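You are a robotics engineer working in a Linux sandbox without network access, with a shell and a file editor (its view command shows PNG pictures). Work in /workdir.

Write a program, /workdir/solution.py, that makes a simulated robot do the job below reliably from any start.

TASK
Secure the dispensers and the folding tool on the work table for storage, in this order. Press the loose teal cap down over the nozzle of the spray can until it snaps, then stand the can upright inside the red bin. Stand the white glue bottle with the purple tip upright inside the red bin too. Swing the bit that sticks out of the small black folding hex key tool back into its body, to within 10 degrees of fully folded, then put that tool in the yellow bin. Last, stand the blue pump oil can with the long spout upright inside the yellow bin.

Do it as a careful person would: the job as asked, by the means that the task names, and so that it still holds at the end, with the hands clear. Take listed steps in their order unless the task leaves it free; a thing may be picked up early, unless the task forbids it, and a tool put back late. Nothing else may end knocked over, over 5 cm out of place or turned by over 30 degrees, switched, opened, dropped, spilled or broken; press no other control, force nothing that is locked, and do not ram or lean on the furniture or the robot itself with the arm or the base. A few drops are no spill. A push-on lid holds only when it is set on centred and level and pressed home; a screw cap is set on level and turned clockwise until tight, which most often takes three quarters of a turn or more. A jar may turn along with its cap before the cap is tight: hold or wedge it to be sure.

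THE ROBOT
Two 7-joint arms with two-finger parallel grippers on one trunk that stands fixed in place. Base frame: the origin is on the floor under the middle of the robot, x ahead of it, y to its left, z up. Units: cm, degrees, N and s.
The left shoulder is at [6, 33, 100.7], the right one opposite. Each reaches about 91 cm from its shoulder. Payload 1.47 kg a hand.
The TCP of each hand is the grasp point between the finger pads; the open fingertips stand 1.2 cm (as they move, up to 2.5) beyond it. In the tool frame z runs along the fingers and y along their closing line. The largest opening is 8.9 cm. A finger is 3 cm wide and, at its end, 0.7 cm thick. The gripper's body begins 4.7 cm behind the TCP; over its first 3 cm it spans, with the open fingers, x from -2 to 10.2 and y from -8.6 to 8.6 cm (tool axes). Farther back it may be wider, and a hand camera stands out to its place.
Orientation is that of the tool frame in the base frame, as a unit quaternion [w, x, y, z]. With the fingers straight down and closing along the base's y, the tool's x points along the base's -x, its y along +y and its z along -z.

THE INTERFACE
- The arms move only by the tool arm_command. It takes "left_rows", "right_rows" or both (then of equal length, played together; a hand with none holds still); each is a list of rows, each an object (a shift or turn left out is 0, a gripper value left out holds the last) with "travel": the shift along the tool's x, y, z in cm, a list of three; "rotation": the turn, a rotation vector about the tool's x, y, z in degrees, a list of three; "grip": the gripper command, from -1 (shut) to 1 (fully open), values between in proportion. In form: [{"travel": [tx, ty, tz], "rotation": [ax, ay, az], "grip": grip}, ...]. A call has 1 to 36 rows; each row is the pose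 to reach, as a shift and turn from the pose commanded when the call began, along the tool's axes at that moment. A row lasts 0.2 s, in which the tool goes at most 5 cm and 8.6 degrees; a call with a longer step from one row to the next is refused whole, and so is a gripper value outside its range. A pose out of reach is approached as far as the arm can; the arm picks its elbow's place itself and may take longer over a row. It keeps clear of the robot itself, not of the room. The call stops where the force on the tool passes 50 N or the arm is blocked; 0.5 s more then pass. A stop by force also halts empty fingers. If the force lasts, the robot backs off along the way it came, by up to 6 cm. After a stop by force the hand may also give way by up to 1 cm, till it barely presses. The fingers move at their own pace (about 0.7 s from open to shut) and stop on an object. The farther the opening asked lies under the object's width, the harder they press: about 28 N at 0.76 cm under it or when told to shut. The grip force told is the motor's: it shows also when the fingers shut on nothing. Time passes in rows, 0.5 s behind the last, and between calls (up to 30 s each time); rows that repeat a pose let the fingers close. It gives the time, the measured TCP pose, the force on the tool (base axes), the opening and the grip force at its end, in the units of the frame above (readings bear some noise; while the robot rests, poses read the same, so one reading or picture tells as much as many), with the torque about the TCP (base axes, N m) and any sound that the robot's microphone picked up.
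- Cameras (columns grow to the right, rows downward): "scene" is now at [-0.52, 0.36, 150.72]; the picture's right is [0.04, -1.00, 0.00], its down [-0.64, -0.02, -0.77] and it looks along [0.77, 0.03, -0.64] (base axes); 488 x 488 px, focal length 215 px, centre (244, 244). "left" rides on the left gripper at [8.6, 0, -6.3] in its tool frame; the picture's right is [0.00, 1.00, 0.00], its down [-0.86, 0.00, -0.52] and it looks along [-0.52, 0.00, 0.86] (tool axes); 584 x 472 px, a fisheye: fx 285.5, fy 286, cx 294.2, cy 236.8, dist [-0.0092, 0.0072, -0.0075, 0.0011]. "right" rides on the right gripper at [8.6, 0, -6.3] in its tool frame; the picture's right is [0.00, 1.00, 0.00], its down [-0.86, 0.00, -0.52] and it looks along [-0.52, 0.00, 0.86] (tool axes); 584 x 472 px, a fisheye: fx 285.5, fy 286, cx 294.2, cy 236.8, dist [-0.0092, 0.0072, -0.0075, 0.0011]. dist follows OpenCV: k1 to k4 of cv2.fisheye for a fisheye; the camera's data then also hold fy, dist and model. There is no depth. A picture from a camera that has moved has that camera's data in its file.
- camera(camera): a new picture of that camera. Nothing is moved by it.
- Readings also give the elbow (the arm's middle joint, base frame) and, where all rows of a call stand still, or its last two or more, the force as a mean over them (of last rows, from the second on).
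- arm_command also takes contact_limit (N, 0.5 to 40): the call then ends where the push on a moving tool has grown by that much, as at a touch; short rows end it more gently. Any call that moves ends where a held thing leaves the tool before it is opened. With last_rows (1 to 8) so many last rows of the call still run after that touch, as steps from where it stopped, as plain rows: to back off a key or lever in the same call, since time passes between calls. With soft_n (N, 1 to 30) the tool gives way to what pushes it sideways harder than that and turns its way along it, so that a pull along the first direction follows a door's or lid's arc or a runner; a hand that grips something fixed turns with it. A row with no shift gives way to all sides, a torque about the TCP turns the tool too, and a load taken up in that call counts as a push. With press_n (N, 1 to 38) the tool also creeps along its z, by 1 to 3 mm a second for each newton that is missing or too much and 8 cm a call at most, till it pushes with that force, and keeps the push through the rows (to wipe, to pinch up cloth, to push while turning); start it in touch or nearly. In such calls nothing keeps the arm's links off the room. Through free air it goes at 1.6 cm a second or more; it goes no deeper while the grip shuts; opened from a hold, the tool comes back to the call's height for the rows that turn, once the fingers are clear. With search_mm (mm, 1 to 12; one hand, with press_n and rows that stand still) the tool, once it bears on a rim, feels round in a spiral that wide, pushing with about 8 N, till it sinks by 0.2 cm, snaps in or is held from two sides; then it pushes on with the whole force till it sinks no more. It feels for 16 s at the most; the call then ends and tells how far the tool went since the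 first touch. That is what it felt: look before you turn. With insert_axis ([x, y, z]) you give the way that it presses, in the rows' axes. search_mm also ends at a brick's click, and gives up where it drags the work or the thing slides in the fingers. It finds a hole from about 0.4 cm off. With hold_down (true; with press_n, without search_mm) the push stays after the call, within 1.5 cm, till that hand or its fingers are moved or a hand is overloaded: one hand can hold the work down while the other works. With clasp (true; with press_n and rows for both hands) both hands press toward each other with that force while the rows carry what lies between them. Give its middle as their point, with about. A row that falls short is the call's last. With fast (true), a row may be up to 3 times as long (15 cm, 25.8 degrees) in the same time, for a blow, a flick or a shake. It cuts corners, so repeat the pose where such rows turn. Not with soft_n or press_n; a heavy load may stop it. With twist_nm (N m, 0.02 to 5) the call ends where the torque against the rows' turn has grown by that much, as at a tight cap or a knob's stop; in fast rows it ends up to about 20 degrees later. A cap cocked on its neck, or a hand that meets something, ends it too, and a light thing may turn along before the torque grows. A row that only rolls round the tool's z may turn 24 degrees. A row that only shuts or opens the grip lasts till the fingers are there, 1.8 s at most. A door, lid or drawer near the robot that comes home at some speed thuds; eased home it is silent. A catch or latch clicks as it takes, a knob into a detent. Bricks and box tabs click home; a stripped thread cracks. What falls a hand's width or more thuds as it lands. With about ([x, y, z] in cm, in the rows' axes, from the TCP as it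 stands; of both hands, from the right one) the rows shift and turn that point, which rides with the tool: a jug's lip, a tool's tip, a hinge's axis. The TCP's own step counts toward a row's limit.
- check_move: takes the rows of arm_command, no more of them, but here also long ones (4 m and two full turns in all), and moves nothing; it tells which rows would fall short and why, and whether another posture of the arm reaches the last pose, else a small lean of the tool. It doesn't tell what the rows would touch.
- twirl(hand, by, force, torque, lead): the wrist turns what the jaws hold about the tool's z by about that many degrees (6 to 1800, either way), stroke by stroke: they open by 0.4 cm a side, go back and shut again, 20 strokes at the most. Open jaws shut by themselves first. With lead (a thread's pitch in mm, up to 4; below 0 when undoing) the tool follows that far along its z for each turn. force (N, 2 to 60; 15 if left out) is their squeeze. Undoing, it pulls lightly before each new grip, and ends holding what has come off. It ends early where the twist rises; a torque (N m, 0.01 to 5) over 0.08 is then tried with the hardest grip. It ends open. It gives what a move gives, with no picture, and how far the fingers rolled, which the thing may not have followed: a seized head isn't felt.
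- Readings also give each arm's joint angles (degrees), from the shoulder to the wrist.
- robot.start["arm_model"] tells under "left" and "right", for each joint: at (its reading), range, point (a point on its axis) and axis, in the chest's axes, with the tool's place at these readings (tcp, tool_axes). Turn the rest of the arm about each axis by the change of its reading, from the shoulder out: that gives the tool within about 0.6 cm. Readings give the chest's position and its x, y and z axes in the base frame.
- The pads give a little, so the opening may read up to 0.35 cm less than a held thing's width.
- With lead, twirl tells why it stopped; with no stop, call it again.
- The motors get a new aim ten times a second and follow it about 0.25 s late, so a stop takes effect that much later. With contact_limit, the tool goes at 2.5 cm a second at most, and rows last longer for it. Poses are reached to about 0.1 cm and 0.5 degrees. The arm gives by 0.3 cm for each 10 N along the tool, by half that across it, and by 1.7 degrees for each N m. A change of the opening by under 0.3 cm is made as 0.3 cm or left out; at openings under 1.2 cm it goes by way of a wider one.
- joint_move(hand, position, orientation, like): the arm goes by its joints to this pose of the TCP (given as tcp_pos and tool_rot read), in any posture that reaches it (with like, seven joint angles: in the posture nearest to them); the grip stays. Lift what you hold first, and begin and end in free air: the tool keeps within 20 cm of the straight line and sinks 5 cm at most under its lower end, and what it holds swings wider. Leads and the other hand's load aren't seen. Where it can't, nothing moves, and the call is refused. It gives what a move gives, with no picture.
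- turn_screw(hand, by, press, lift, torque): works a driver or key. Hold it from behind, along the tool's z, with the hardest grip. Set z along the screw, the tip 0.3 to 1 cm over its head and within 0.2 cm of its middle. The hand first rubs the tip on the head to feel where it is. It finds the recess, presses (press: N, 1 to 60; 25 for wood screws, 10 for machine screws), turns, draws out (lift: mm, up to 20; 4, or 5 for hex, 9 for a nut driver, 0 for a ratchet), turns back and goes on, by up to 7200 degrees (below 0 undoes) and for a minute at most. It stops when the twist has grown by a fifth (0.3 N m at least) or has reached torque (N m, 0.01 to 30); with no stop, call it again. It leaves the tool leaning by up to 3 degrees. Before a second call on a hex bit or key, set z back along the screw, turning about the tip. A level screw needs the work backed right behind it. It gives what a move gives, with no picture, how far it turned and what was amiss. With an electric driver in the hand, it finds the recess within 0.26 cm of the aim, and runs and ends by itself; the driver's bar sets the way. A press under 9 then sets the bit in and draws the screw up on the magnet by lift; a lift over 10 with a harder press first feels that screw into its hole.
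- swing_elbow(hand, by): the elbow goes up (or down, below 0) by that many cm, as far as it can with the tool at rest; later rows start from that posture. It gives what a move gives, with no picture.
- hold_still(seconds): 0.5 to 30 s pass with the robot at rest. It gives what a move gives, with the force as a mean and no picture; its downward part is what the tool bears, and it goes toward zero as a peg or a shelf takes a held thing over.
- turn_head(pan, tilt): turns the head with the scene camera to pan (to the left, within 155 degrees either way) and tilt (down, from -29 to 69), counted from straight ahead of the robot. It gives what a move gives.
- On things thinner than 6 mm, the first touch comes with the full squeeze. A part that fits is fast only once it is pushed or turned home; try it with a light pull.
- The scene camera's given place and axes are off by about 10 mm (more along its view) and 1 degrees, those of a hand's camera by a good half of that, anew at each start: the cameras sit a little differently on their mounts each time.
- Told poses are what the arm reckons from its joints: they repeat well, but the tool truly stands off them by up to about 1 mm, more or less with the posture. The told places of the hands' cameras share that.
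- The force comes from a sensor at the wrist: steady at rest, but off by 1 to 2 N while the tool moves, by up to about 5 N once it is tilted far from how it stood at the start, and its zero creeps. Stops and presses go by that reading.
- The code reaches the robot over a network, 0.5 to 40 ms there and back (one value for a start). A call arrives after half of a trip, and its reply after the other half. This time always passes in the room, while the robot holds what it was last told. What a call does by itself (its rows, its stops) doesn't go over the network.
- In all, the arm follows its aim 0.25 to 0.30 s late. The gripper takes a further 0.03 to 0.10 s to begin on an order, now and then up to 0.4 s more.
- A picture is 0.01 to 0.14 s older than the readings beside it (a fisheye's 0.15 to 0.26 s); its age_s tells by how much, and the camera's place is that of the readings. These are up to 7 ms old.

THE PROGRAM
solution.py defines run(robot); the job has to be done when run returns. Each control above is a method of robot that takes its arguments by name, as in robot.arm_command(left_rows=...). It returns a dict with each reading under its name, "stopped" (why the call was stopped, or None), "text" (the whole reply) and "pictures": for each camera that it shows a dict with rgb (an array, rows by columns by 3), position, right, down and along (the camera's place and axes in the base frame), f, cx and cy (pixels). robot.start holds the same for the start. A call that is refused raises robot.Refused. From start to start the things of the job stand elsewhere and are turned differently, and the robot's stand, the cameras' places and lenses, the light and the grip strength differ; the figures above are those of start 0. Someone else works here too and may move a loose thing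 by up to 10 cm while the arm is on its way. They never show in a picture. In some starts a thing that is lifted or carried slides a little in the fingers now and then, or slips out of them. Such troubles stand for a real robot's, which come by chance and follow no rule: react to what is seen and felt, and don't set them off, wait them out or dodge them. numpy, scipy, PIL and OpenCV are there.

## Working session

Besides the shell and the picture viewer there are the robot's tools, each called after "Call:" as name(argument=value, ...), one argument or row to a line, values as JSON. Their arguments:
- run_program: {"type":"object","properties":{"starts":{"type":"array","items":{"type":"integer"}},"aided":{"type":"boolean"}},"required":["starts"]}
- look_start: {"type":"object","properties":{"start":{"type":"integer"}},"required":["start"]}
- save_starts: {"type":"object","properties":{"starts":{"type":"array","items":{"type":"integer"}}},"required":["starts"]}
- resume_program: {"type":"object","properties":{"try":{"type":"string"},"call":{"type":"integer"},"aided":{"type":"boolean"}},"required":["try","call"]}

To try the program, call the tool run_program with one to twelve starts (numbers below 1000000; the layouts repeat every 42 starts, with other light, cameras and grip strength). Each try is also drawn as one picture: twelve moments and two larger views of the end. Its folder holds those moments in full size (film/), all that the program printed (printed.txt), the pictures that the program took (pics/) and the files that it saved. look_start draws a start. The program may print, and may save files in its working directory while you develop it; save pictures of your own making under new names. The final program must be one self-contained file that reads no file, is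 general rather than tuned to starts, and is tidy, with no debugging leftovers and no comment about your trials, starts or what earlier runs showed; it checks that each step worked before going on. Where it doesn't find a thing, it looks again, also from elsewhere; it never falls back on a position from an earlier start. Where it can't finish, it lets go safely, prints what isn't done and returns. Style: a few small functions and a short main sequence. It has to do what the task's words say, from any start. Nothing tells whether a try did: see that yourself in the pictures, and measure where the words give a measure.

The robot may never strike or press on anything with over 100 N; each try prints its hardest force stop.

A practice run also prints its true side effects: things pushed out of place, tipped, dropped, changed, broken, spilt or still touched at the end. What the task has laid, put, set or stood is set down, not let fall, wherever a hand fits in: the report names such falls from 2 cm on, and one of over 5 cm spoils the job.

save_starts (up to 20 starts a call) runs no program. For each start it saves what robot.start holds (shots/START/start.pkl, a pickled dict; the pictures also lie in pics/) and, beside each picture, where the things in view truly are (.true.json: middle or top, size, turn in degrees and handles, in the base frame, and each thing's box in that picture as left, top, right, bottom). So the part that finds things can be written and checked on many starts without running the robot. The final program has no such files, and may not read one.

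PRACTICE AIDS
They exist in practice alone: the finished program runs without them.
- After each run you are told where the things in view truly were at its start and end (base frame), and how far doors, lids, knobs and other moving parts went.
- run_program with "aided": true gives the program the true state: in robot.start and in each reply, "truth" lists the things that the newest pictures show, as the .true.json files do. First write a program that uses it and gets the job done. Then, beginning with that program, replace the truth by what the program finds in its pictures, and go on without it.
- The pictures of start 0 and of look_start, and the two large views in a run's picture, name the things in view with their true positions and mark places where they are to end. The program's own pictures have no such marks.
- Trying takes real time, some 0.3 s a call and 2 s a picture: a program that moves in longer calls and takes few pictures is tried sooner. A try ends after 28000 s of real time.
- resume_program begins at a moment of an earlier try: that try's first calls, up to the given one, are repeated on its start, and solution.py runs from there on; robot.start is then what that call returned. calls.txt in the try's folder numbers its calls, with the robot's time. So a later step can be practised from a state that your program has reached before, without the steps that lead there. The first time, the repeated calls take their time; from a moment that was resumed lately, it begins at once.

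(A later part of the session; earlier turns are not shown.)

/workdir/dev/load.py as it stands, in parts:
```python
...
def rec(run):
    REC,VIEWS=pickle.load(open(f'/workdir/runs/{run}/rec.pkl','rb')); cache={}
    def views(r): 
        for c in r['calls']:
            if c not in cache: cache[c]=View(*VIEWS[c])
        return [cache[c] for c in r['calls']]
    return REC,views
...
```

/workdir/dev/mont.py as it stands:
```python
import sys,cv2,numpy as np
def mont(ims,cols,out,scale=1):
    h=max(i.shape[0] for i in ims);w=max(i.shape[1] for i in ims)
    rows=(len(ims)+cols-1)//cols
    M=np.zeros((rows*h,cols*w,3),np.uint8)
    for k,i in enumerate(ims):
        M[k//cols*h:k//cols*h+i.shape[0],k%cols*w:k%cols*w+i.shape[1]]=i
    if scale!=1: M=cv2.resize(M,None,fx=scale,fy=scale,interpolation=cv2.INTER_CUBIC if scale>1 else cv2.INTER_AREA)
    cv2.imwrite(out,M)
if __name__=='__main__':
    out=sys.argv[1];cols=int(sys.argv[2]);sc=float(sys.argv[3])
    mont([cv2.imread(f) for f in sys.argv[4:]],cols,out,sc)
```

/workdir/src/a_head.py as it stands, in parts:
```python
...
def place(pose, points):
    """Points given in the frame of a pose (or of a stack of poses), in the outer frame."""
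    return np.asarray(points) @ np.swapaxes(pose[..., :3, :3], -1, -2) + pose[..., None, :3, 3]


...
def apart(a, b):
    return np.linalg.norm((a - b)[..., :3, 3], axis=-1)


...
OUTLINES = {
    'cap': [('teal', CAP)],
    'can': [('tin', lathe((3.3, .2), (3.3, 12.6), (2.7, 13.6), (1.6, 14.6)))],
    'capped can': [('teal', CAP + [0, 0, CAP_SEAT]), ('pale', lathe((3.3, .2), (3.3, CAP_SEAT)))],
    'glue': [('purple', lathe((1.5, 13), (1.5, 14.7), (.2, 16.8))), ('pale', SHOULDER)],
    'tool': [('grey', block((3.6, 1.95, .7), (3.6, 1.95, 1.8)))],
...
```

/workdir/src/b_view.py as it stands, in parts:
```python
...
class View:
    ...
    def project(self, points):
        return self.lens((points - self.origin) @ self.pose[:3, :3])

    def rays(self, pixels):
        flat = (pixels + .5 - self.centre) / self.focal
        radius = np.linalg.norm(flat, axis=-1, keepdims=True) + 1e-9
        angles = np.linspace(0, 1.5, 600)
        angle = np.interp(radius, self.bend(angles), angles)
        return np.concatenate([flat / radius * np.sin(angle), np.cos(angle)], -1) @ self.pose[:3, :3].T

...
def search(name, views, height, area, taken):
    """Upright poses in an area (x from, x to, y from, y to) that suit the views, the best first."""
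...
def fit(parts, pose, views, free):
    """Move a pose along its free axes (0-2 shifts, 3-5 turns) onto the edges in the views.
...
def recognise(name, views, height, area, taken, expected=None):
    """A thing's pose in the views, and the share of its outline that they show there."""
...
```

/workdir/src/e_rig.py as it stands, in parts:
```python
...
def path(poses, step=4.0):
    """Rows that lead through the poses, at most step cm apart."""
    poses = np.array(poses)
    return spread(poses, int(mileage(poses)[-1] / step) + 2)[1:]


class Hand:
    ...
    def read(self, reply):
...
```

```bash
cd /workdir; cat > dev/t_can3.py <<'E'
exec(open('/workdir/dev/load.py').read())
import os,copy
def over(v,H,area):
    v=copy.copy(v); r,c=v.seen.shape; rays=v.rays(np.dstack(np.meshgrid(np.arange(c),np.arange(r))).astype(float))
    hit=v.origin+rays*((H-v.origin[2])/np.minimum(rays[...,2:],-.01)); on=(hit[...,0]>area[0])&(hit[...,1]>area[2])
    v.seen=v.seen*on; v.masks={k:m*on for k,m in v.masks.items()}; return v
out=[]
for run in sys.argv[2:]:
    run=run.split('/')[-1]
    if not os.path.exists(f'/workdir/runs/{run}/rec.pkl'): continue
    REC,views=rec(run)
    for r in REC:
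        if r['name']!='can' or r['true'] is None or r['truth']['can']['tilt']>5: continue
        if r['expected'] is not None and apart(r['expected'],r['true'])>10: continue
        V=[over(v,REC[0]['height'],REC[0]['area']) for v in views(r)]
        p,q=recognise('can',V,r['height'],r['area'],r['taken'],r['expected'])
        out.append((run,len(V),apart(p,r['true']),q,apart(r['pose'],r['true']),r['q']))
pickle.dump(out,open(f'/tmp/can3_{sys.argv[1]}.pkl','wb'))
E
(python dev/t_can3.py a runs/041_* runs/036_* & python dev/t_can3.py b runs/040_* runs/032_*; wait); python - <<'E'
import pickle,numpy as np
R=pickle.load(open('/tmp/can3_a.pkl','rb'))+pickle.load(open('/tmp/can3_b.pkl','rb'))
np.set_printoptions(precision=2,suppress=True,linewidth=150)
for n in (1,2,4,10):
    a=np.array([r[2:] for r in R if r[1]==n])
    if len(a): print(n,len(a),'new err',np.percentile(a[:,0],[50,90,100]),'q',np.percentile(a[:,1],[0,10,50]),'| old err',np.percentile(a[:,2],[50,90,100]),'q',np.percentile(a[:,3],[0,10,50]))
for r in R:
    if r[2]>r[4]+.25: print(r[:2],np.round(r[2:],2))
E
```

```text
1 53 new err [0.23 0.39 0.57] q [0.   0.   0.47] | old err [ 0.24  0.46 16.45] q [0.   0.   0.47]
2 122 new err [ 0.13  0.25 16.88] q [0.   0.58 0.68] | old err [ 0.13  0.25 16.88] q [0.11 0.56 0.67]
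10 47 new err [ 0.13  0.26 65.06] q [0.42 0.66 0.76] | old err [ 0.13  0.24 42.3 ] q [0.38 0.59 0.71]
('036_start45', 10) [65.06  0.42  0.19  0.58]
```

```bash
cd /workdir; cat > /tmp/t45.py <<'E'
exec(open('/workdir/dev/t_can3.py').read().split('out=[]')[0])
REC,views=rec('036_start45'); r=REC[5]; V0=views(r); V=[over(v,r['height'],r['area']) for v in V0]; print(r['name'],r['true'][:3,3],r['area'],[t[:2,3] for t in r['taken']])
for W in V0,V:
  for g in search('can',W,r['height'],r['area'],r['taken']): 
    p,q=fit(OUTLINES['can'],g,W,(0,1)); print(g[:2,3],p[:2,3],round(q,2))
  print('true',fit(OUTLINES['can'],r['true'],W,(0,1))[1])
ims=[]
for v in V[:6]:
    c=v.project(place(r['true'],[(0,0,8)]))[0].astype(int); pad=lambda a:np.pad(a,((300,300),(300,300),(0,0)))[c[1]+230:c[1]+370,c[0]+230:c[0]+370]
    ims.append(np.vstack([pad(u8(v.rgb)),pad(u8(v.masks['tin']/255*.7+v.seen/255*.3))]))
cv2.imwrite('/tmp/m.png',cv2.resize(np.hstack([i for i in ims if i.shape==(280,140,3)]),None,fx=1.7,fy=1.7))
E
python /tmp/t45.py
```

```text
can [53.8 13.2 71.5] (np.float64(47.0), np.float64(102.0), np.float64(-71.0), 70) [array([ 62.5 , -47.75]), array([ 65.39, -27.87]), array([56.93, 23.1 ])]
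[47.  43.8] [46.94 43.16] 0.21
[47.  36.2] [46.95 36.43] 0.27
[ 89. -71.] [ 92.31 -75.24] 0.3
[54.2 13.8] [53.66 13.31] 0.58
true 0.5735056542810986
[51.  12.6] [52.65 13.7 ] 0.34
[51.  17.8] [49.16 18.49] 0.21
[50.6 -5.4] [49.82 -5.38] 0.13
[ 50.6 -50.2] [ 46.96 -51.5 ] 0.42
true 0.6083788706739527
```

View /tmp/m.png

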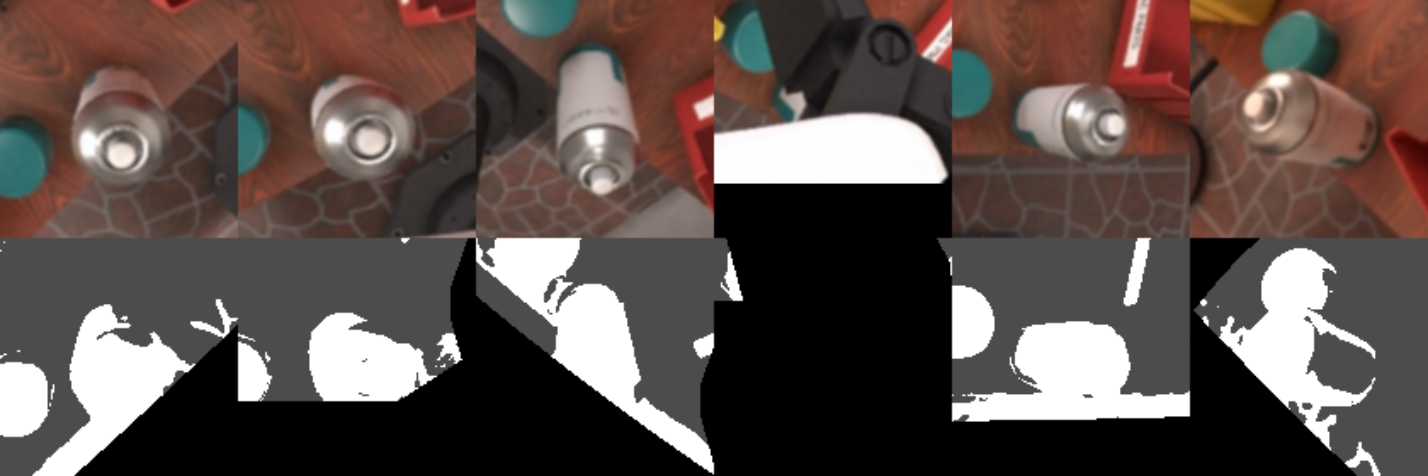

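```bash
cd /workdir; python - <<'E'
import glob,re,collections
E=collections.Counter();W=collections.Counter()
for f in glob.glob('/workdir/runs/0[34]*/log.txt'):
    s=open(f).read(); a=re.search(r'area \[\s*([\d.]+)\s+[\d.]+\s+(-[\d.]+)',s); c=re.search(r'see cap n10 q [\d.]+ \[\s*([\d.]+)\s+([\d.]+)',s)
    if a and c: E[round(float(a[1])-float(c[1])+7)]+=1; W[round(float(a[2])-float(c[2]))]+=1
print(sorted(E.items()),sorted(W.items()))
E
sed -i 's/on=(hit\[...,0\]>area\[0\])&(hit\[...,1\]>area\[2\])/on=(hit[...,0]>area[0]+INSET)\&(hit[...,1]>area[2]+INSET)/; s/^import os,copy/import os,copy; INSET=float(os.environ.get("INSET",0))/' dev/t_can3.py
sed -i "s/        if r\['expected'\] is not None and/        if len(r['calls'])<10 and os.environ.get('ONLY') or r['expected'] is not None and/" dev/t_can3.py
cat > /tmp/s.py <<'E'
import pickle,numpy as np
R=pickle.load(open('/tmp/can3_a.pkl','rb'))+pickle.load(open('/tmp/can3_b.pkl','rb'))
np.set_printoptions(precision=2,suppress=True,linewidth=150)
for n in (1,2,4,10):
    a=np.array([r[2:] for r in R if r[1]==n])
    if len(a): print(n,len(a),'new err',np.percentile(a[:,0],[50,90,100]),'q',np.percentile(a[:,1],[0,10,50]),'| old err',np.percentile(a[:,2],[50,90,100]),'q',np.percentile(a[:,3],[0,10,50]))
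for r in R:
    if r[2]>r[4]+.25: print(r[:2],np.round(r[2:],2))
E
for i in 3 5; do export INSET=$i ONLY=1; (python dev/t_can3.py a runs/041_* runs/036_* runs/031_* & python dev/t_can3.py b runs/040_* runs/032_* runs/030_*; wait); python /tmp/s.py; done
```

```text
[(-3, 1), (-1, 2), (0, 52), (1, 10), (5, 1), (6, 1)] [(-96, 1), (-95, 1), (-94, 24), (-93, 7), (-92, 6), (-91, 4), (-90, 9), (-89, 10), (-88, 3), (-87, 1), (-30, 1)]
10 60 new err [ 0.18  0.29 37.79] q [0.33 0.63 0.73] | old err [ 0.13  0.22 42.3 ] q [0.38 0.58 0.71]
('041_start43', 10) [37.79  0.33  0.07  0.7 ]
('036_start52', 10) [0.4  0.63 0.07 0.67]
10 60 new err [ 0.2  38.2  42.73] q [0.32 0.36 0.72] | old err [ 0.13  0.22 42.3 ] q [0.38 0.58 0.71]
('041_start43', 10) [37.79  0.33  0.07  0.7 ]
('036_start52', 10) [0.41 0.67 0.07 0.67]
('036_start53', 10) [41.93  0.35  0.32  0.61]
('031_start3', 10) [42.52  0.33  0.18  0.54]
('040_start42', 10) [0.4  0.72 0.1  0.8 ]
('040_start43', 10) [37.8   0.34  0.03  0.73]
('040_start53', 10) [41.83  0.34  0.27  0.63]
('040_start54', 10) [42.73  0.36  0.18  0.57]
('030_start28', 10) [42.55  0.32  0.16  0.56]
```

```bash
cd /workdir; ls; wc -l src/*.py; cat dev/build.sh; cat src/a_head.py src/b_view.py
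```

```text
__pycache__
dev
pics
runs
shots
solution.py
src
start0
  121 src/a_head.py
  375 src/b_view.py
   24 src/c_hand.py
   63 src/d_arm.py
   91 src/e_rig.py
  248 src/f_plan.py
  179 src/g_bench.py
  567 src/h_job.py
 1668 total
#!/bin/bash
# build.sh dev|final
cd /workdir; cat src/*.py > solution.py
[ "$1" = dev ] && { echo; echo; cat dev/log.py; } >> solution.py
python -m pyflakes solution.py 2>/dev/null; python -m py_compile solution.py && wc -l solution.py
"""Cap the spray can, fold the hex key tool and put four things away in two bins.

Lengths are in cm, angles in degrees; a pose is a 4 x 4 matrix in the base frame.
"""
import contextlib
import functools
import itertools
from collections import namedtuple

import cv2
import numpy as np
from scipy.ndimage import binary_fill_holes, gaussian_filter
from scipy.optimize import least_squares
from scipy.spatial import ConvexHull
from scipy.spatial.transform import Rotation, Slerp


class Trouble(Exception):
    """A step did not work."""


# ---------------------------------------------------------------- geometry

def shift(x=0.0, y=0.0, z=0.0):
    pose = np.eye(4)
    pose[:3, 3] = x, y, z
    return pose


def turn(x=0.0, y=0.0, z=0.0):
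    pose = np.eye(4)
    pose[:3, :3] = Rotation.from_rotvec([x, y, z], degrees=True).as_matrix()
    return pose


def place(pose, points):
    """Points given in the frame of a pose (or of a stack of poses), in the outer frame."""
    return np.asarray(points) @ np.swapaxes(pose[..., :3, :3], -1, -2) + pose[..., None, :3, 3]


def yaw_of(pose):
    return np.degrees(np.arctan2(pose[1, 0], pose[0, 0]))


def lean_of(pose):
    return np.degrees(np.arccos(np.clip(pose[..., 2, 2], -1, 1)))


def apart(a, b):
    return np.linalg.norm((a - b)[..., :3, 3], axis=-1)


def pointing(heading, tilt):
    """Fingers down, then raised by tilt toward heading, with the camera on the upper side."""
    return turn(z=heading) @ turn(y=-tilt) @ turn(x=180)


def lathe(*profile):
    """Points of a round body, from (radius, height) pairs."""
    angles = np.radians(np.arange(0, 360, 7.5))
    return np.array([(r * np.cos(a), r * np.sin(a), z) for r, z in profile for a in angles])


def tube(a, b):
    """Points of a piece of the oil can's spout."""
    ball = lathe(*((.38 * np.cos(t), .38 * np.sin(t)) for t in np.linspace(-1.5, 1.5, 7)))[::4]
    return np.vstack([ball + a, ball + b])


def block(*levels):
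    """Corners of a box, from (half length, half width, height) triples."""
    return np.array([(a * i, b * j, z) for a, b, z in levels for i in (-1, 1) for j in (-1, 1)])


# ---------------------------------------------------------------- what things look like
# A thing's frame lies in the middle of its foot. Its x points to a bin's low front, to the
# hex tool's hinge and to the oil can's handle.

WOOD_HUE = 15   # in warmer light, the warm hues are shifted back until the table has this one
HUES = {'red': (-14, 7, .55), 'wood': (7, 27, .33), 'brass': (27, 55, .3), 'yellow': (33, 55, .5),
        'teal': (155, 198, .25), 'blue': (208, 240, .28), 'purple': (255, 310, .28)}
CAP_SEAT = 13.0     # height of the cap's lower edge once it has snapped on
BIN_FLOOR = 0.4
ROUND = ('cap', 'can', 'capped can')
TARGETS = {'cap': 'can', 'capped can': 'red bin', 'glue': 'red bin', 'tool': 'yellow bin',
           'oil can': 'yellow bin'}
HINGE = np.array([3.35, 0.0, 1.1])
SPOUT = np.array([(-1, 0, 14.7), (-2, 0, 16.1), (-4, 0, 17.4), (-6, 0, 17.9), (-8, 0, 18.2),
                  (-10, 0, 18.2), (-11.8, 0, 18.2)])
BIN = [block((11.4, 7.1, 0), (11.55, 7.25, 6.6)), block((.1, 7.1, 0), (.4, 7.4, 12.5)) - [11.3, 0, 0],
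       *(block((11.4, .1, 0), (11.7, .4, 12.5)) + [0, y, 0] for y in (-7, 7))]
SHOULDER = np.vstack([lathe((1.4, 12.9)), *(lathe((2.1, 7.5), (2.1, 9.3)) + [x, 0, 0] for x in (-1.2, 1.2))])
CAP = lathe((3.28, 0), (3.2, 4.35), (3.0, 4.6))

# Convex parts, each with its colour.
OUTLINES = {
    'cap': [('teal', CAP)],
    'can': [('tin', lathe((3.3, .2), (3.3, 12.6), (2.7, 13.6), (1.6, 14.6)))],
    'capped can': [('teal', CAP + [0, 0, CAP_SEAT]), ('pale', lathe((3.3, .2), (3.3, CAP_SEAT)))],
    'glue': [('purple', lathe((1.5, 13), (1.5, 14.7), (.2, 16.8))), ('pale', SHOULDER)],
    'tool': [('grey', block((3.6, 1.95, .7), (3.6, 1.95, 1.8)))],
    'tool on edge': [('grey', block((3.7, .95, .2), (3.7, .95, 3.9)))],
    'oil can': [('blue', lathe((3.9, .2), (3.9, 7), (2, 9.3))),
                ('brass', lathe((1.95, 9.4), (1.95, 11.1))),
                ('brass', tube(*SPOUT[:2])), ('brass', tube(*SPOUT[3::2]))],
    'red bin': [('red', part) for part in BIN],
    'yellow bin': [('yellow', part) for part in BIN],
}
BANDS = {'capped can': [('teal', lathe((3.3, .6), (3.3, 1.9)))]}     # they tell which way a thing lies
# Level cuts (colour, height, half length, half width); a cut as long as it is wide is round.
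CUTS = {
    'cap': [('teal', .5, 3.2, 3.2), ('teal', 4.3, 3.2, 3.2)],
    'can': [('tin', 3, 3.2, 3.2), ('tin', 7, 3.2, 3.2), ('tin', 11, 3.2, 3.2), ('pale', 14, 2, 2)],
    'capped can': [('pale', 5, 3.2, 3.2), ('teal', 13.5, 3.2, 3.2), ('teal', 17.3, 3.2, 3.2)],
    'glue': [('purple', 13, 1.5, 1.5), ('purple', 14.6, 1.5, 1.5)],
    'tool': [('grey', 1.2, 3.8, 2), ('dark', 1.2, 3.8, 2)],
    'tool on edge': [('grey', 1, 3.8, 1.1), ('grey', 3.4, 3.8, 1.1)],
    'oil can': [('blue', 1, 3.8, 3.8), ('blue', 6.5, 3.8, 3.8)],
    'red bin': [('red', .5, 11.4, 7.1), ('red', 12, 11.7, 7.4)],
    'yellow bin': [('yellow', .5, 11.4, 7.1), ('yellow', 12, 11.7, 7.4)],
}


# ---------------------------------------------------------------- pictures

class View:
    """A picture of a hand's fisheye camera, with its colour masks."""

    def __init__(self, picture, mount, opening, load=None):
        self.picture = picture
        self.focal = np.array([picture['f'], picture['fy']])
        self.centre = np.array([picture['cx'], picture['cy']])
        axes = np.column_stack([picture[key] for key in ('right', 'down', 'along')])
        self.told = shift(*picture['position'])
        self.told[:3, :3] = Rotation.from_matrix(axes).as_matrix()
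        self.remount(mount)
        self.rgb = cv2.GaussianBlur(picture['rgb'].astype(np.float32) / 255, (0, 0), .7)
        self.seen = self.unhidden(opening, load)
        self.masks = self.colours()

    def remount(self, mount):
        """Correct the told camera pose by the mount's error (a shift and a turn)."""
        self.pose = self.told @ shift(*mount[:3]) @ turn(*mount[3:])
        self.origin = self.pose[:3, 3]

    def bend(self, angle):
        return angle * np.polyval([*self.picture['dist'][::-1], 1], angle ** 2)

    def lens(self, local):
        radius = np.hypot(local[..., 0], local[..., 1]) + 1e-9
        angle = np.minimum(np.arctan2(radius, local[..., 2]), 1.5)
        return local[..., :2] * (self.bend(angle) / radius)[..., None] * self.focal + self.centre - .5

    def project(self, points):
        return self.lens((points - self.origin) @ self.pose[:3, :3])

    def rays(self, pixels):
        flat = (pixels + .5 - self.centre) / self.focal
        radius = np.linalg.norm(flat, axis=-1, keepdims=True) + 1e-9
        angles = np.linspace(0, 1.5, 600)
        angle = np.interp(radius, self.bend(angles), angles)
        return np.concatenate([flat / radius * np.sin(angle), np.cos(angle)], -1) @ self.pose[:3, :3].T

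    def unhidden(self, opening, load):
        """Where the picture shows neither the lens's rim nor the hand or the points of its load."""
        rows, columns = self.rgb.shape[:2]
        seen = np.zeros((rows, columns), np.uint8)
        cv2.circle(seen, tuple(int(c) for c in self.centre), 290, 255, -1)
        seen[int(.87 * rows):] = 0
        camera = shift(8.65, 0, -6.3) @ turn(y=-31.2) @ turn(z=90)
        for part in [*hand_parts(opening)[:6], *([] if load is None else [load])]:
            pixels = self.lens(place(np.linalg.inv(camera), part)).astype(np.int32)
            cv2.fillConvexPoly(seen, cv2.convexHull(pixels), 0)
        return cv2.erode(seen, np.ones((19, 29), np.uint8))

    def colours(self):
        hue, saturation, value = cv2.split(cv2.cvtColor(self.rgb, cv2.COLOR_RGB2HSV))
        hue = (hue + 40) % 360 - 40
        warm = hue[(hue > 7) & (hue < 27) & (saturation > .33) & (self.seen > 0)]
        hue -= (hue < 60) * np.clip(np.median(np.r_[warm, WOOD_HUE]) - WOOD_HUE, 0, 4)
        masks = {name: (hue > low) & (hue <= high) & (saturation > least) & (value > .06)
                 for name, (low, high, least) in HUES.items()}
        level, depth = (np.median(x[masks['wood']]) if masks['wood'].any() else .5 for x in (value, saturation))
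        in_bin, tint, light = (cv2.medianBlur(np.uint8(255 * x), 91) / 255
                               for x in (masks['yellow'], saturation, value))
        tinted = (in_bin > 0) & ((value < .58 * light) | (saturation < .72 * tint))
        masks['grey'] = (saturation < .33) | (value < .3 * level) | tinted
        masks['dark'] = (saturation < .42) & (value < .7 * level) | tinted & (value < light)
        masks['pale'] = (saturation < .72 * depth) & (value > .6 * level)
        masks['tin'] = masks['pale'] | masks['teal']
        return {name: mask * self.seen for name, mask in masks.items()}


def sample(image, pixels):
    """The values, from 0 to 1, of a picture or a mask at a 2-D array of pixels."""
    pixels = pixels.astype(np.float32)
    values = cv2.remap(image, pixels[..., 0], pixels[..., 1], cv2.INTER_LINEAR)
    return values / np.float32(255 if image.dtype == np.uint8 else 1)


def share(views, colour, points):
    """For a 2-D array of points: in what share of the views each has this colour."""
    hits, seen = 0, .2
    for view in views:
        pixels = view.project(points)
        hits = hits + sample(view.masks[colour], pixels)
        seen = seen + sample(view.seen, pixels)
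    return hits / seen


def matches(views):
    """Pairs of views with the pixels that show the same spots."""
    sift = cv2.SIFT_create(2500, contrastThreshold=.015, enable_precise_upscale=True)
    features = []
    for view in views:
        grey = cv2.createCLAHE(3, (6, 6)).apply(cv2.cvtColor(view.picture['rgb'], cv2.COLOR_RGB2GRAY))
        keys, marks = sift.detectAndCompute(grey, view.seen)
        features.append((view, np.array([key.pt for key in keys]), marks))
    for (a, at_a, marks_a), (b, at_b, marks_b) in itertools.combinations(features, 2):
        good = [(m.queryIdx, m.trainIdx) for m, n in cv2.BFMatcher().knnMatch(marks_a, marks_b, k=2)
                if m.distance < .75 * n.distance]
        if len(good) > 5:
            i, j = np.transpose(good)
            _, miss, far = triangulate(a, b, at_a[i], at_b[j])
            keep = (abs(miss) < 12) & (far > 12) & (far < 150)
            yield a, b, at_a[i[keep]], at_b[j[keep]]


def triangulate(a, b, pixels_a, pixels_b):
    """Where rays meet, by how many pixels they miss each other, and how far away."""
    ray_a, ray_b, base = a.rays(pixels_a), b.rays(pixels_b), b.origin - a.origin
    normal = np.cross(ray_a, ray_b)
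    square = (normal ** 2).sum(1) + 1e-9
    far_a = (np.cross(base, ray_b) * normal).sum(1) / square
    far_b = (np.cross(base, ray_a) * normal).sum(1) / square
    points = (a.origin + ray_a * far_a[:, None] + b.origin + ray_b * far_b[:, None]) / 2
    miss = normal @ base / np.sqrt(square) / np.hypot(far_a, far_b) * a.focal[0]
    return points, miss, np.minimum(far_a, far_b)


def calibrate(views):
    """The mount's error that makes one camera's views agree, and the spots they then show."""
    pairs = list(matches(views))

    def misses(mount):
        for view in views:
            view.remount(mount)
        return np.concatenate([triangulate(*pair)[1] for pair in pairs] + [mount / 2])

    mount = np.zeros(6)
    for scale in (2, .5):
        mount = least_squares(misses, mount, bounds=(-2.5, 2.5), loss='cauchy', f_scale=scale).x
    agree = abs(misses(mount)[:-6]) < 1
    return mount, np.vstack([triangulate(*pair)[0] for pair in pairs])[agree]


def table_height(points):
    counts, edges = np.histogram(points[:, 2], np.arange(40, 100, .5))
    height = edges[np.argmax(np.convolve(counts, [1, 1, 1], 'same'))] + .25
    for band in (1, .4):
        height = np.median(points[abs(points[:, 2] - height) < band, 2])
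    return height


# ---------------------------------------------------------------- finding things

def stencil(length, width, yaw, cell):
    """Filters that take the mean of a cut's inside and of the rim round it."""
    half = int((np.hypot(length, width) + 2) / cell)
    x, y = np.mgrid[-half:half + 1, -half:half + 1] * cell
    c, s = np.cos(np.radians(yaw)), np.sin(np.radians(yaw))
    along, across = abs(c * x + s * y) - length, abs(c * y - s * x) - width
    out = np.hypot(x, y) - width if length == width else np.maximum(along, across)
    inside, rim = out < 0, (out > .3) & (out < 1.8)
    ends, sides = rim & (along > across), rim & (along <= across)
    return inside / inside.sum(), (ends / ends.sum() + sides / sides.sum()) / 2


def search(name, views, height, area, taken):
    """Upright poses in an area (x from, x to, y from, y to) that suit the views, the best first."""
    cell, solid = (.8, 4) if 'bin' in name else (.4, 0)
    x, y = np.meshgrid(np.arange(*area[:2], cell), np.arange(*area[2:], cell), indexing='ij')
    cuts = [(*(share(views, tint, np.dstack([x, y, 0 * x + height + z])) for tint in (colour, 'wood')), size)
            for colour, z, *size in CUTS[name]]

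    def score(yaw, own, table, size):
        inside, rim = stencil(*size, yaw, cell)
        return cv2.filter2D(own, -1, inside - rim) + solid * cv2.filter2D(own / 3 - table, -1, inside)

    yaws = np.arange(0, 180 if 'tool' in name or 'bin' in name else 1, 6)
    scores = np.array([sum(score(yaw, *cut) for cut in cuts) for yaw in yaws])
    for pose in taken:
        scores[:, np.hypot(x - pose[0, 3], y - pose[1, 3]) < 4.5] = -np.inf
    least = scores.max() - .5 * abs(scores.max())
    for _ in range(4):
        k, i, j = np.unravel_index(np.argmax(scores), scores.shape)
        if scores[k, i, j] >= least:
            yield shift(x[i, j], y[i, j], height) @ turn(z=yaws[k])
        alike = abs((yaws - yaws[k] + 90) % 180 - 90) < 45
        scores[alike[:, None, None] & (np.hypot(x - x[i, j], y - y[i, j]) < 5)] = -np.inf


def blobs(views, colour, radius, height, area):
    """The middles of the blobs of a colour and size over an area, the plainest first."""
    points = np.moveaxis(np.mgrid[area[0]:area[1], area[2]:area[3], height + 1:height + 19], 0, -1)
    own = share(views, colour, points.reshape(len(points), -1, 3)).reshape(points.shape[:3]) ** 3
    scores = gaussian_filter(own, radius / 2) - gaussian_filter(own, radius)
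    for _ in range(3):
        middle = points.reshape(-1, 3)[np.argmax(scores)]
        scores[np.linalg.norm(points - middle, axis=3) < 6] = -1
        yield middle


def scatter(points, dice, count=70):
    """Random points just under the surface of a convex part."""
    faces = points[ConvexHull(points).simplices]
    sizes = np.linalg.norm(np.cross(faces[:, 1] - faces[:, 0], faces[:, 2] - faces[:, 0]), axis=1)
    chosen = dice.choice(faces, count, p=sizes / sizes.sum()) * dice.dirichlet([1, 1, 1], count)[..., None]
    return .95 * chosen.sum(1) + .05 * points.mean(0)


def search_fallen(name, views, height, area):
    """Leaning or lying poses in which a thing's parts cover their colours, found by random trials."""
    def score(poses):
        own = [share(views, tint, place(poses, points)).mean(1) for tint, points in parts]
        lowest = place(poses, foot)[..., 2].min(1)
        bare = share(views, 'wood', place(poses, foot)).mean(1)
        return own[0] + 1.5 * np.sqrt(own).mean(0) - bare / 3 - abs(lowest - height) / 15

    dice, (colour, first), foot = np.random.default_rng(0), OUTLINES[name][0], BULK[name][:48:3]
    parts = [(tint, scatter(points, dice)) for tint, points in OUTLINES[name] + BANDS.get(name, [])]
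    for middle in 2 * list(blobs(views, colour, np.ptp(first, axis=0).mean() / 2, height, area)):
        poses, centred = shift(*middle)[None], shift(*-first.mean(0))
        for reach, swing in (.8, 150), (.9, 30), (.7, 15), (.5, 8), (.3, 4), (.2, 2):
            steps = np.tile(np.eye(4), (3000, 1, 1))
            steps[:, :3, 3] = dice.normal(0, reach, (3000, 3))
            steps[:, :3, :3] = Rotation.from_rotvec(dice.normal(0, swing, (3000, 3)), degrees=True).as_matrix()
            poses = dice.choice(poses, 3000) @ steps
            poses = poses[np.argsort(-score(poses @ centred))[:40]]
        yield poses[0] @ centred


def contour(view, pose, points):
    """Evenly spread points of a convex part's outline, in the thing's own frame."""
    local = place(pose, points) - view.origin
    axes = np.linalg.svd(local.mean(0)[None])[2]
    flat = local @ axes.T
    corners = points[ConvexHull(flat[:, 1:] / flat[:, :1]).vertices]
    corners = np.vstack([corners, corners[:1]])
    run = np.r_[0, np.cumsum(np.linalg.norm(np.diff(corners, axis=0), axis=1))]
    return np.column_stack([np.interp(np.linspace(0, run[-1], 90, endpoint=False), run, column)
                            for column in corners.T])


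def outline(view, pose, parts):
    """Points of the outline that convex parts have together, their pixels and their normals there."""
    rims = np.array([contour(view, pose, points) for points in parts])
    pixels = view.project(place(pose, rims))
    normals = (np.roll(pixels, 1, 1) - np.roll(pixels, -1, 1))[..., ::-1] * [1, -1]
    normals /= np.linalg.norm(normals, axis=2, keepdims=True) + 1e-9
    normals *= np.sign(((pixels - pixels.mean(1, keepdims=True)) * normals).sum((1, 2), keepdims=True))
    covered = np.zeros(view.seen.shape, np.uint8)
    for polygon in pixels:
        cv2.fillPoly(covered, [polygon.round().astype(np.int32)], 1)
    outer = sample(covered, pixels + 2.5 * normals) == 0
    return rims[outer], pixels[outer], normals[outer]


def edges(view, pose, colour, parts, window):
    """Outline points, their normals in the picture and the colour's edge near each of them."""
    rim, pixels, normals = outline(view, pose, [points for tint, points in parts if tint == colour])
    steps = np.arange(-window - 3, window + 3.1, .5)
    lines = pixels[:, None] + steps[:, None] * normals[:, None]
    rgb, mask = sample(view.rgb, lines), sample(view.masks[colour], lines)
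    contrast = np.linalg.norm(rgb[:, 8:-4] - rgb[:, 4:-8], axis=2)
    border = np.clip(mask[:, :-12] - mask[:, 12:], 0, 1)
    best = np.argmax(contrast * (border + .1) * np.exp(-.5 * (steps[6:-6] / window) ** 2), axis=1)
    each = np.arange(len(rim))
    seen = sample(view.seen, lines).min(1) > .5
    keep = seen & (border[each, best] > .5)
    return rim[keep], normals[keep], lines[each, best + 6][keep], seen.sum()


def fit(parts, pose, views, free):
    """Move a pose along its free axes (0-2 shifts, 3-5 turns) onto the edges in the views.

    Gives the pose and the share of the visible outline that lies on an edge.
    """
    def moved(values):
        step = np.zeros(6)
        step[list(free)] = values
        return pose @ shift(*step[:3]) @ turn(*step[3:] * 10)

    def misses(values):
        trial = moved(values)
        return np.concatenate([((view.project(place(trial, rim)) - edge) * normals).sum(1)
                               for view, rim, normals, edge, _ in found] + [values])

    for window in (10, 6, 3, 2):
        found = [(view, *edges(view, pose, colour, parts, window)) for view in views for colour in dict(parts)]
        result = least_squares(misses, np.zeros(len(free)), loss='cauchy', f_scale=window / 3)
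        pose = moved(result.x)
    return pose, (abs(result.fun[:-len(free)]) < 2).sum() / (sum(part[-1] for part in found) + 20)


def bit_sign(views, pose):
    """How plainly the views show a thin line where the tool's bit would stick out."""
    x, y = np.mgrid[4.5:6.8:.15, -1.05:.66:.05]
    signs = []
    for view in views:
        pixels = view.project(place(pose, np.dstack([x, y, 0 * x + HINGE[2]])))
        light = np.log(sample(view.rgb, pixels) + .06)
        rise, fall = light[:, 7:-7] - light[:, :-14], light[:, 7:-7] - light[:, 14:]
        ridge = np.linalg.norm(np.minimum(abs(rise), abs(fall)) * (rise * fall > 0), axis=2)
        if sample(view.seen, pixels[:, 7:-7]).min() > .5:
            signs.append(np.median(ridge, 0).max())
    return np.mean(signs or [0])


def key_sign(views, pose, x):
    """How plainly the views show the stripes of the tool's keys across its top at x."""
    x, y = np.mgrid[x - .55:x + .55:.1, -1.3:1.31:.08]
    tops = [sample(view.rgb, view.project(place(pose, np.dstack([x, y, 0 * x + 1.7])))) for view in views]
    light = np.log(np.mean(tops, 3) + .05).mean(1)
    return np.std(light - gaussian_filter(light, (0, 5)), 1).mean()


def hollow_sign(views, pose):
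    """How much less teal the middle of the cap looks than its rim, as it does upside down."""
    rings = place(pose, [lathe((1, 2.3)), lathe((2.9, 4.3))])
    middle, rim = np.mean([sample(view.rgb, view.project(rings)) @ [-1, 1, 0] for view in views], (0, 2))
    return 1 - middle / max(rim, .01)


def front_sign(view, pose, colour):
    """How plainly a view shows a bin's front: its label from outside, its notch from inside."""
    z, y = np.meshgrid([2, 4.6, 9, 11], np.arange(-4.5, 4.6, .5), indexing='ij')
    pixels = view.project(place(pose, np.dstack([0 * y + 11.6, y, z])))
    foot, label, notch, top = sample(view.masks[colour], pixels)
    ahead = (np.linalg.inv(pose) @ view.pose)[0, 3] - 11.6
    signs = foot * notch * (1 - label) if ahead > 0 else label * (1 - notch) * (1 - top)
    return (signs * sample(view.seen, pixels).min(0)).mean() * min(abs(ahead) / 15, 1)


def facing(name, pose, views):
    """How well the views agree with the way that a thing is turned."""
    if 'tool' in name:
        return bit_sign(views, pose) + key_sign(views, pose, -2.6) + key_sign(views, pose, -1)
    if name == 'oil can':
        return share(views, 'brass', place(pose, np.linspace(SPOUT[:-1], SPOUT[1:], 4))).mean()
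    if name == 'glue':
        ends, sides = share(views, 'pale', place(pose, [block((2.7, .7, 9.3)), block((.7, 2.7, 9.3))]))
        return (ends - sides).mean()
    return np.mean([front_sign(view, pose, name.split()[0]) for view in views])


def rolled(name, pose, views):
    """A pose turned about its own axis to where it suits the views best."""
    return max((pose @ turn(z=yaw) for yaw in range(0, 360, 2)), key=lambda trial: facing(name, trial, views))


def recognise(name, views, height, area, taken, expected=None):
    """A thing's pose in the views, and the share of its outline that they show there."""
    def kept(pose):
        return 0 if expected is None else .05 * (angle(pose, expected) < 45) + .1 * (apart(pose, expected) < 2)

    def best(guesses):
        fits = [fit(OUTLINES[name], guess, views, free) for guess in guesses]
        return max(fits, key=lambda found: found[1] + kept(found[0]))

    free = (0, 1) if name in ROUND else (0, 1, 3, 4, 5) if name == 'oil can' else (0, 1, 5)
    guesses = list(search(name, views, height, area, taken))
    if name in ('oil can', 'glue'):
        guesses = [rolled(name, fit(OUTLINES[name][:1], guesses[0], views, (0, 1))[0], views)]
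    pose, quality = best(guesses + [expected] * (expected is not None))
    if 'bin' in name:
        pose, quality = best(pose @ shift(x) @ turn(z=yaw) for x in (0, -2.5, 2.5) for yaw in (0, 180))
    if name not in (*ROUND, 'oil can'):
        pose = max(pose, pose @ turn(z=180), key=lambda p: facing(name, p, views) + kept(p))
    return pose, quality


def recognise_fallen(name, views, height, area):
    """The same for a thing that may lean or lie."""
    if name == 'tool':
        pose, quality = recognise('tool on edge', views, height, area, [])
        return pose @ shift(0, 1.1, 2.05) @ turn(x=90), quality
    free, fits = range(5 if name in ROUND else 6), []
    for guess in search_fallen(name, views, height, area):
        fits.append(fit(OUTLINES[name], guess, views, free))
        if name == 'oil can':
            guess = rolled(name, fit(OUTLINES[name][:2], guess, views, range(5))[0], views)
        else:
            guess = fits[-1][0]
        fits.append(fit(OUTLINES[name], guess, views, free))
    return max(fits, key=lambda found: found[1])
```

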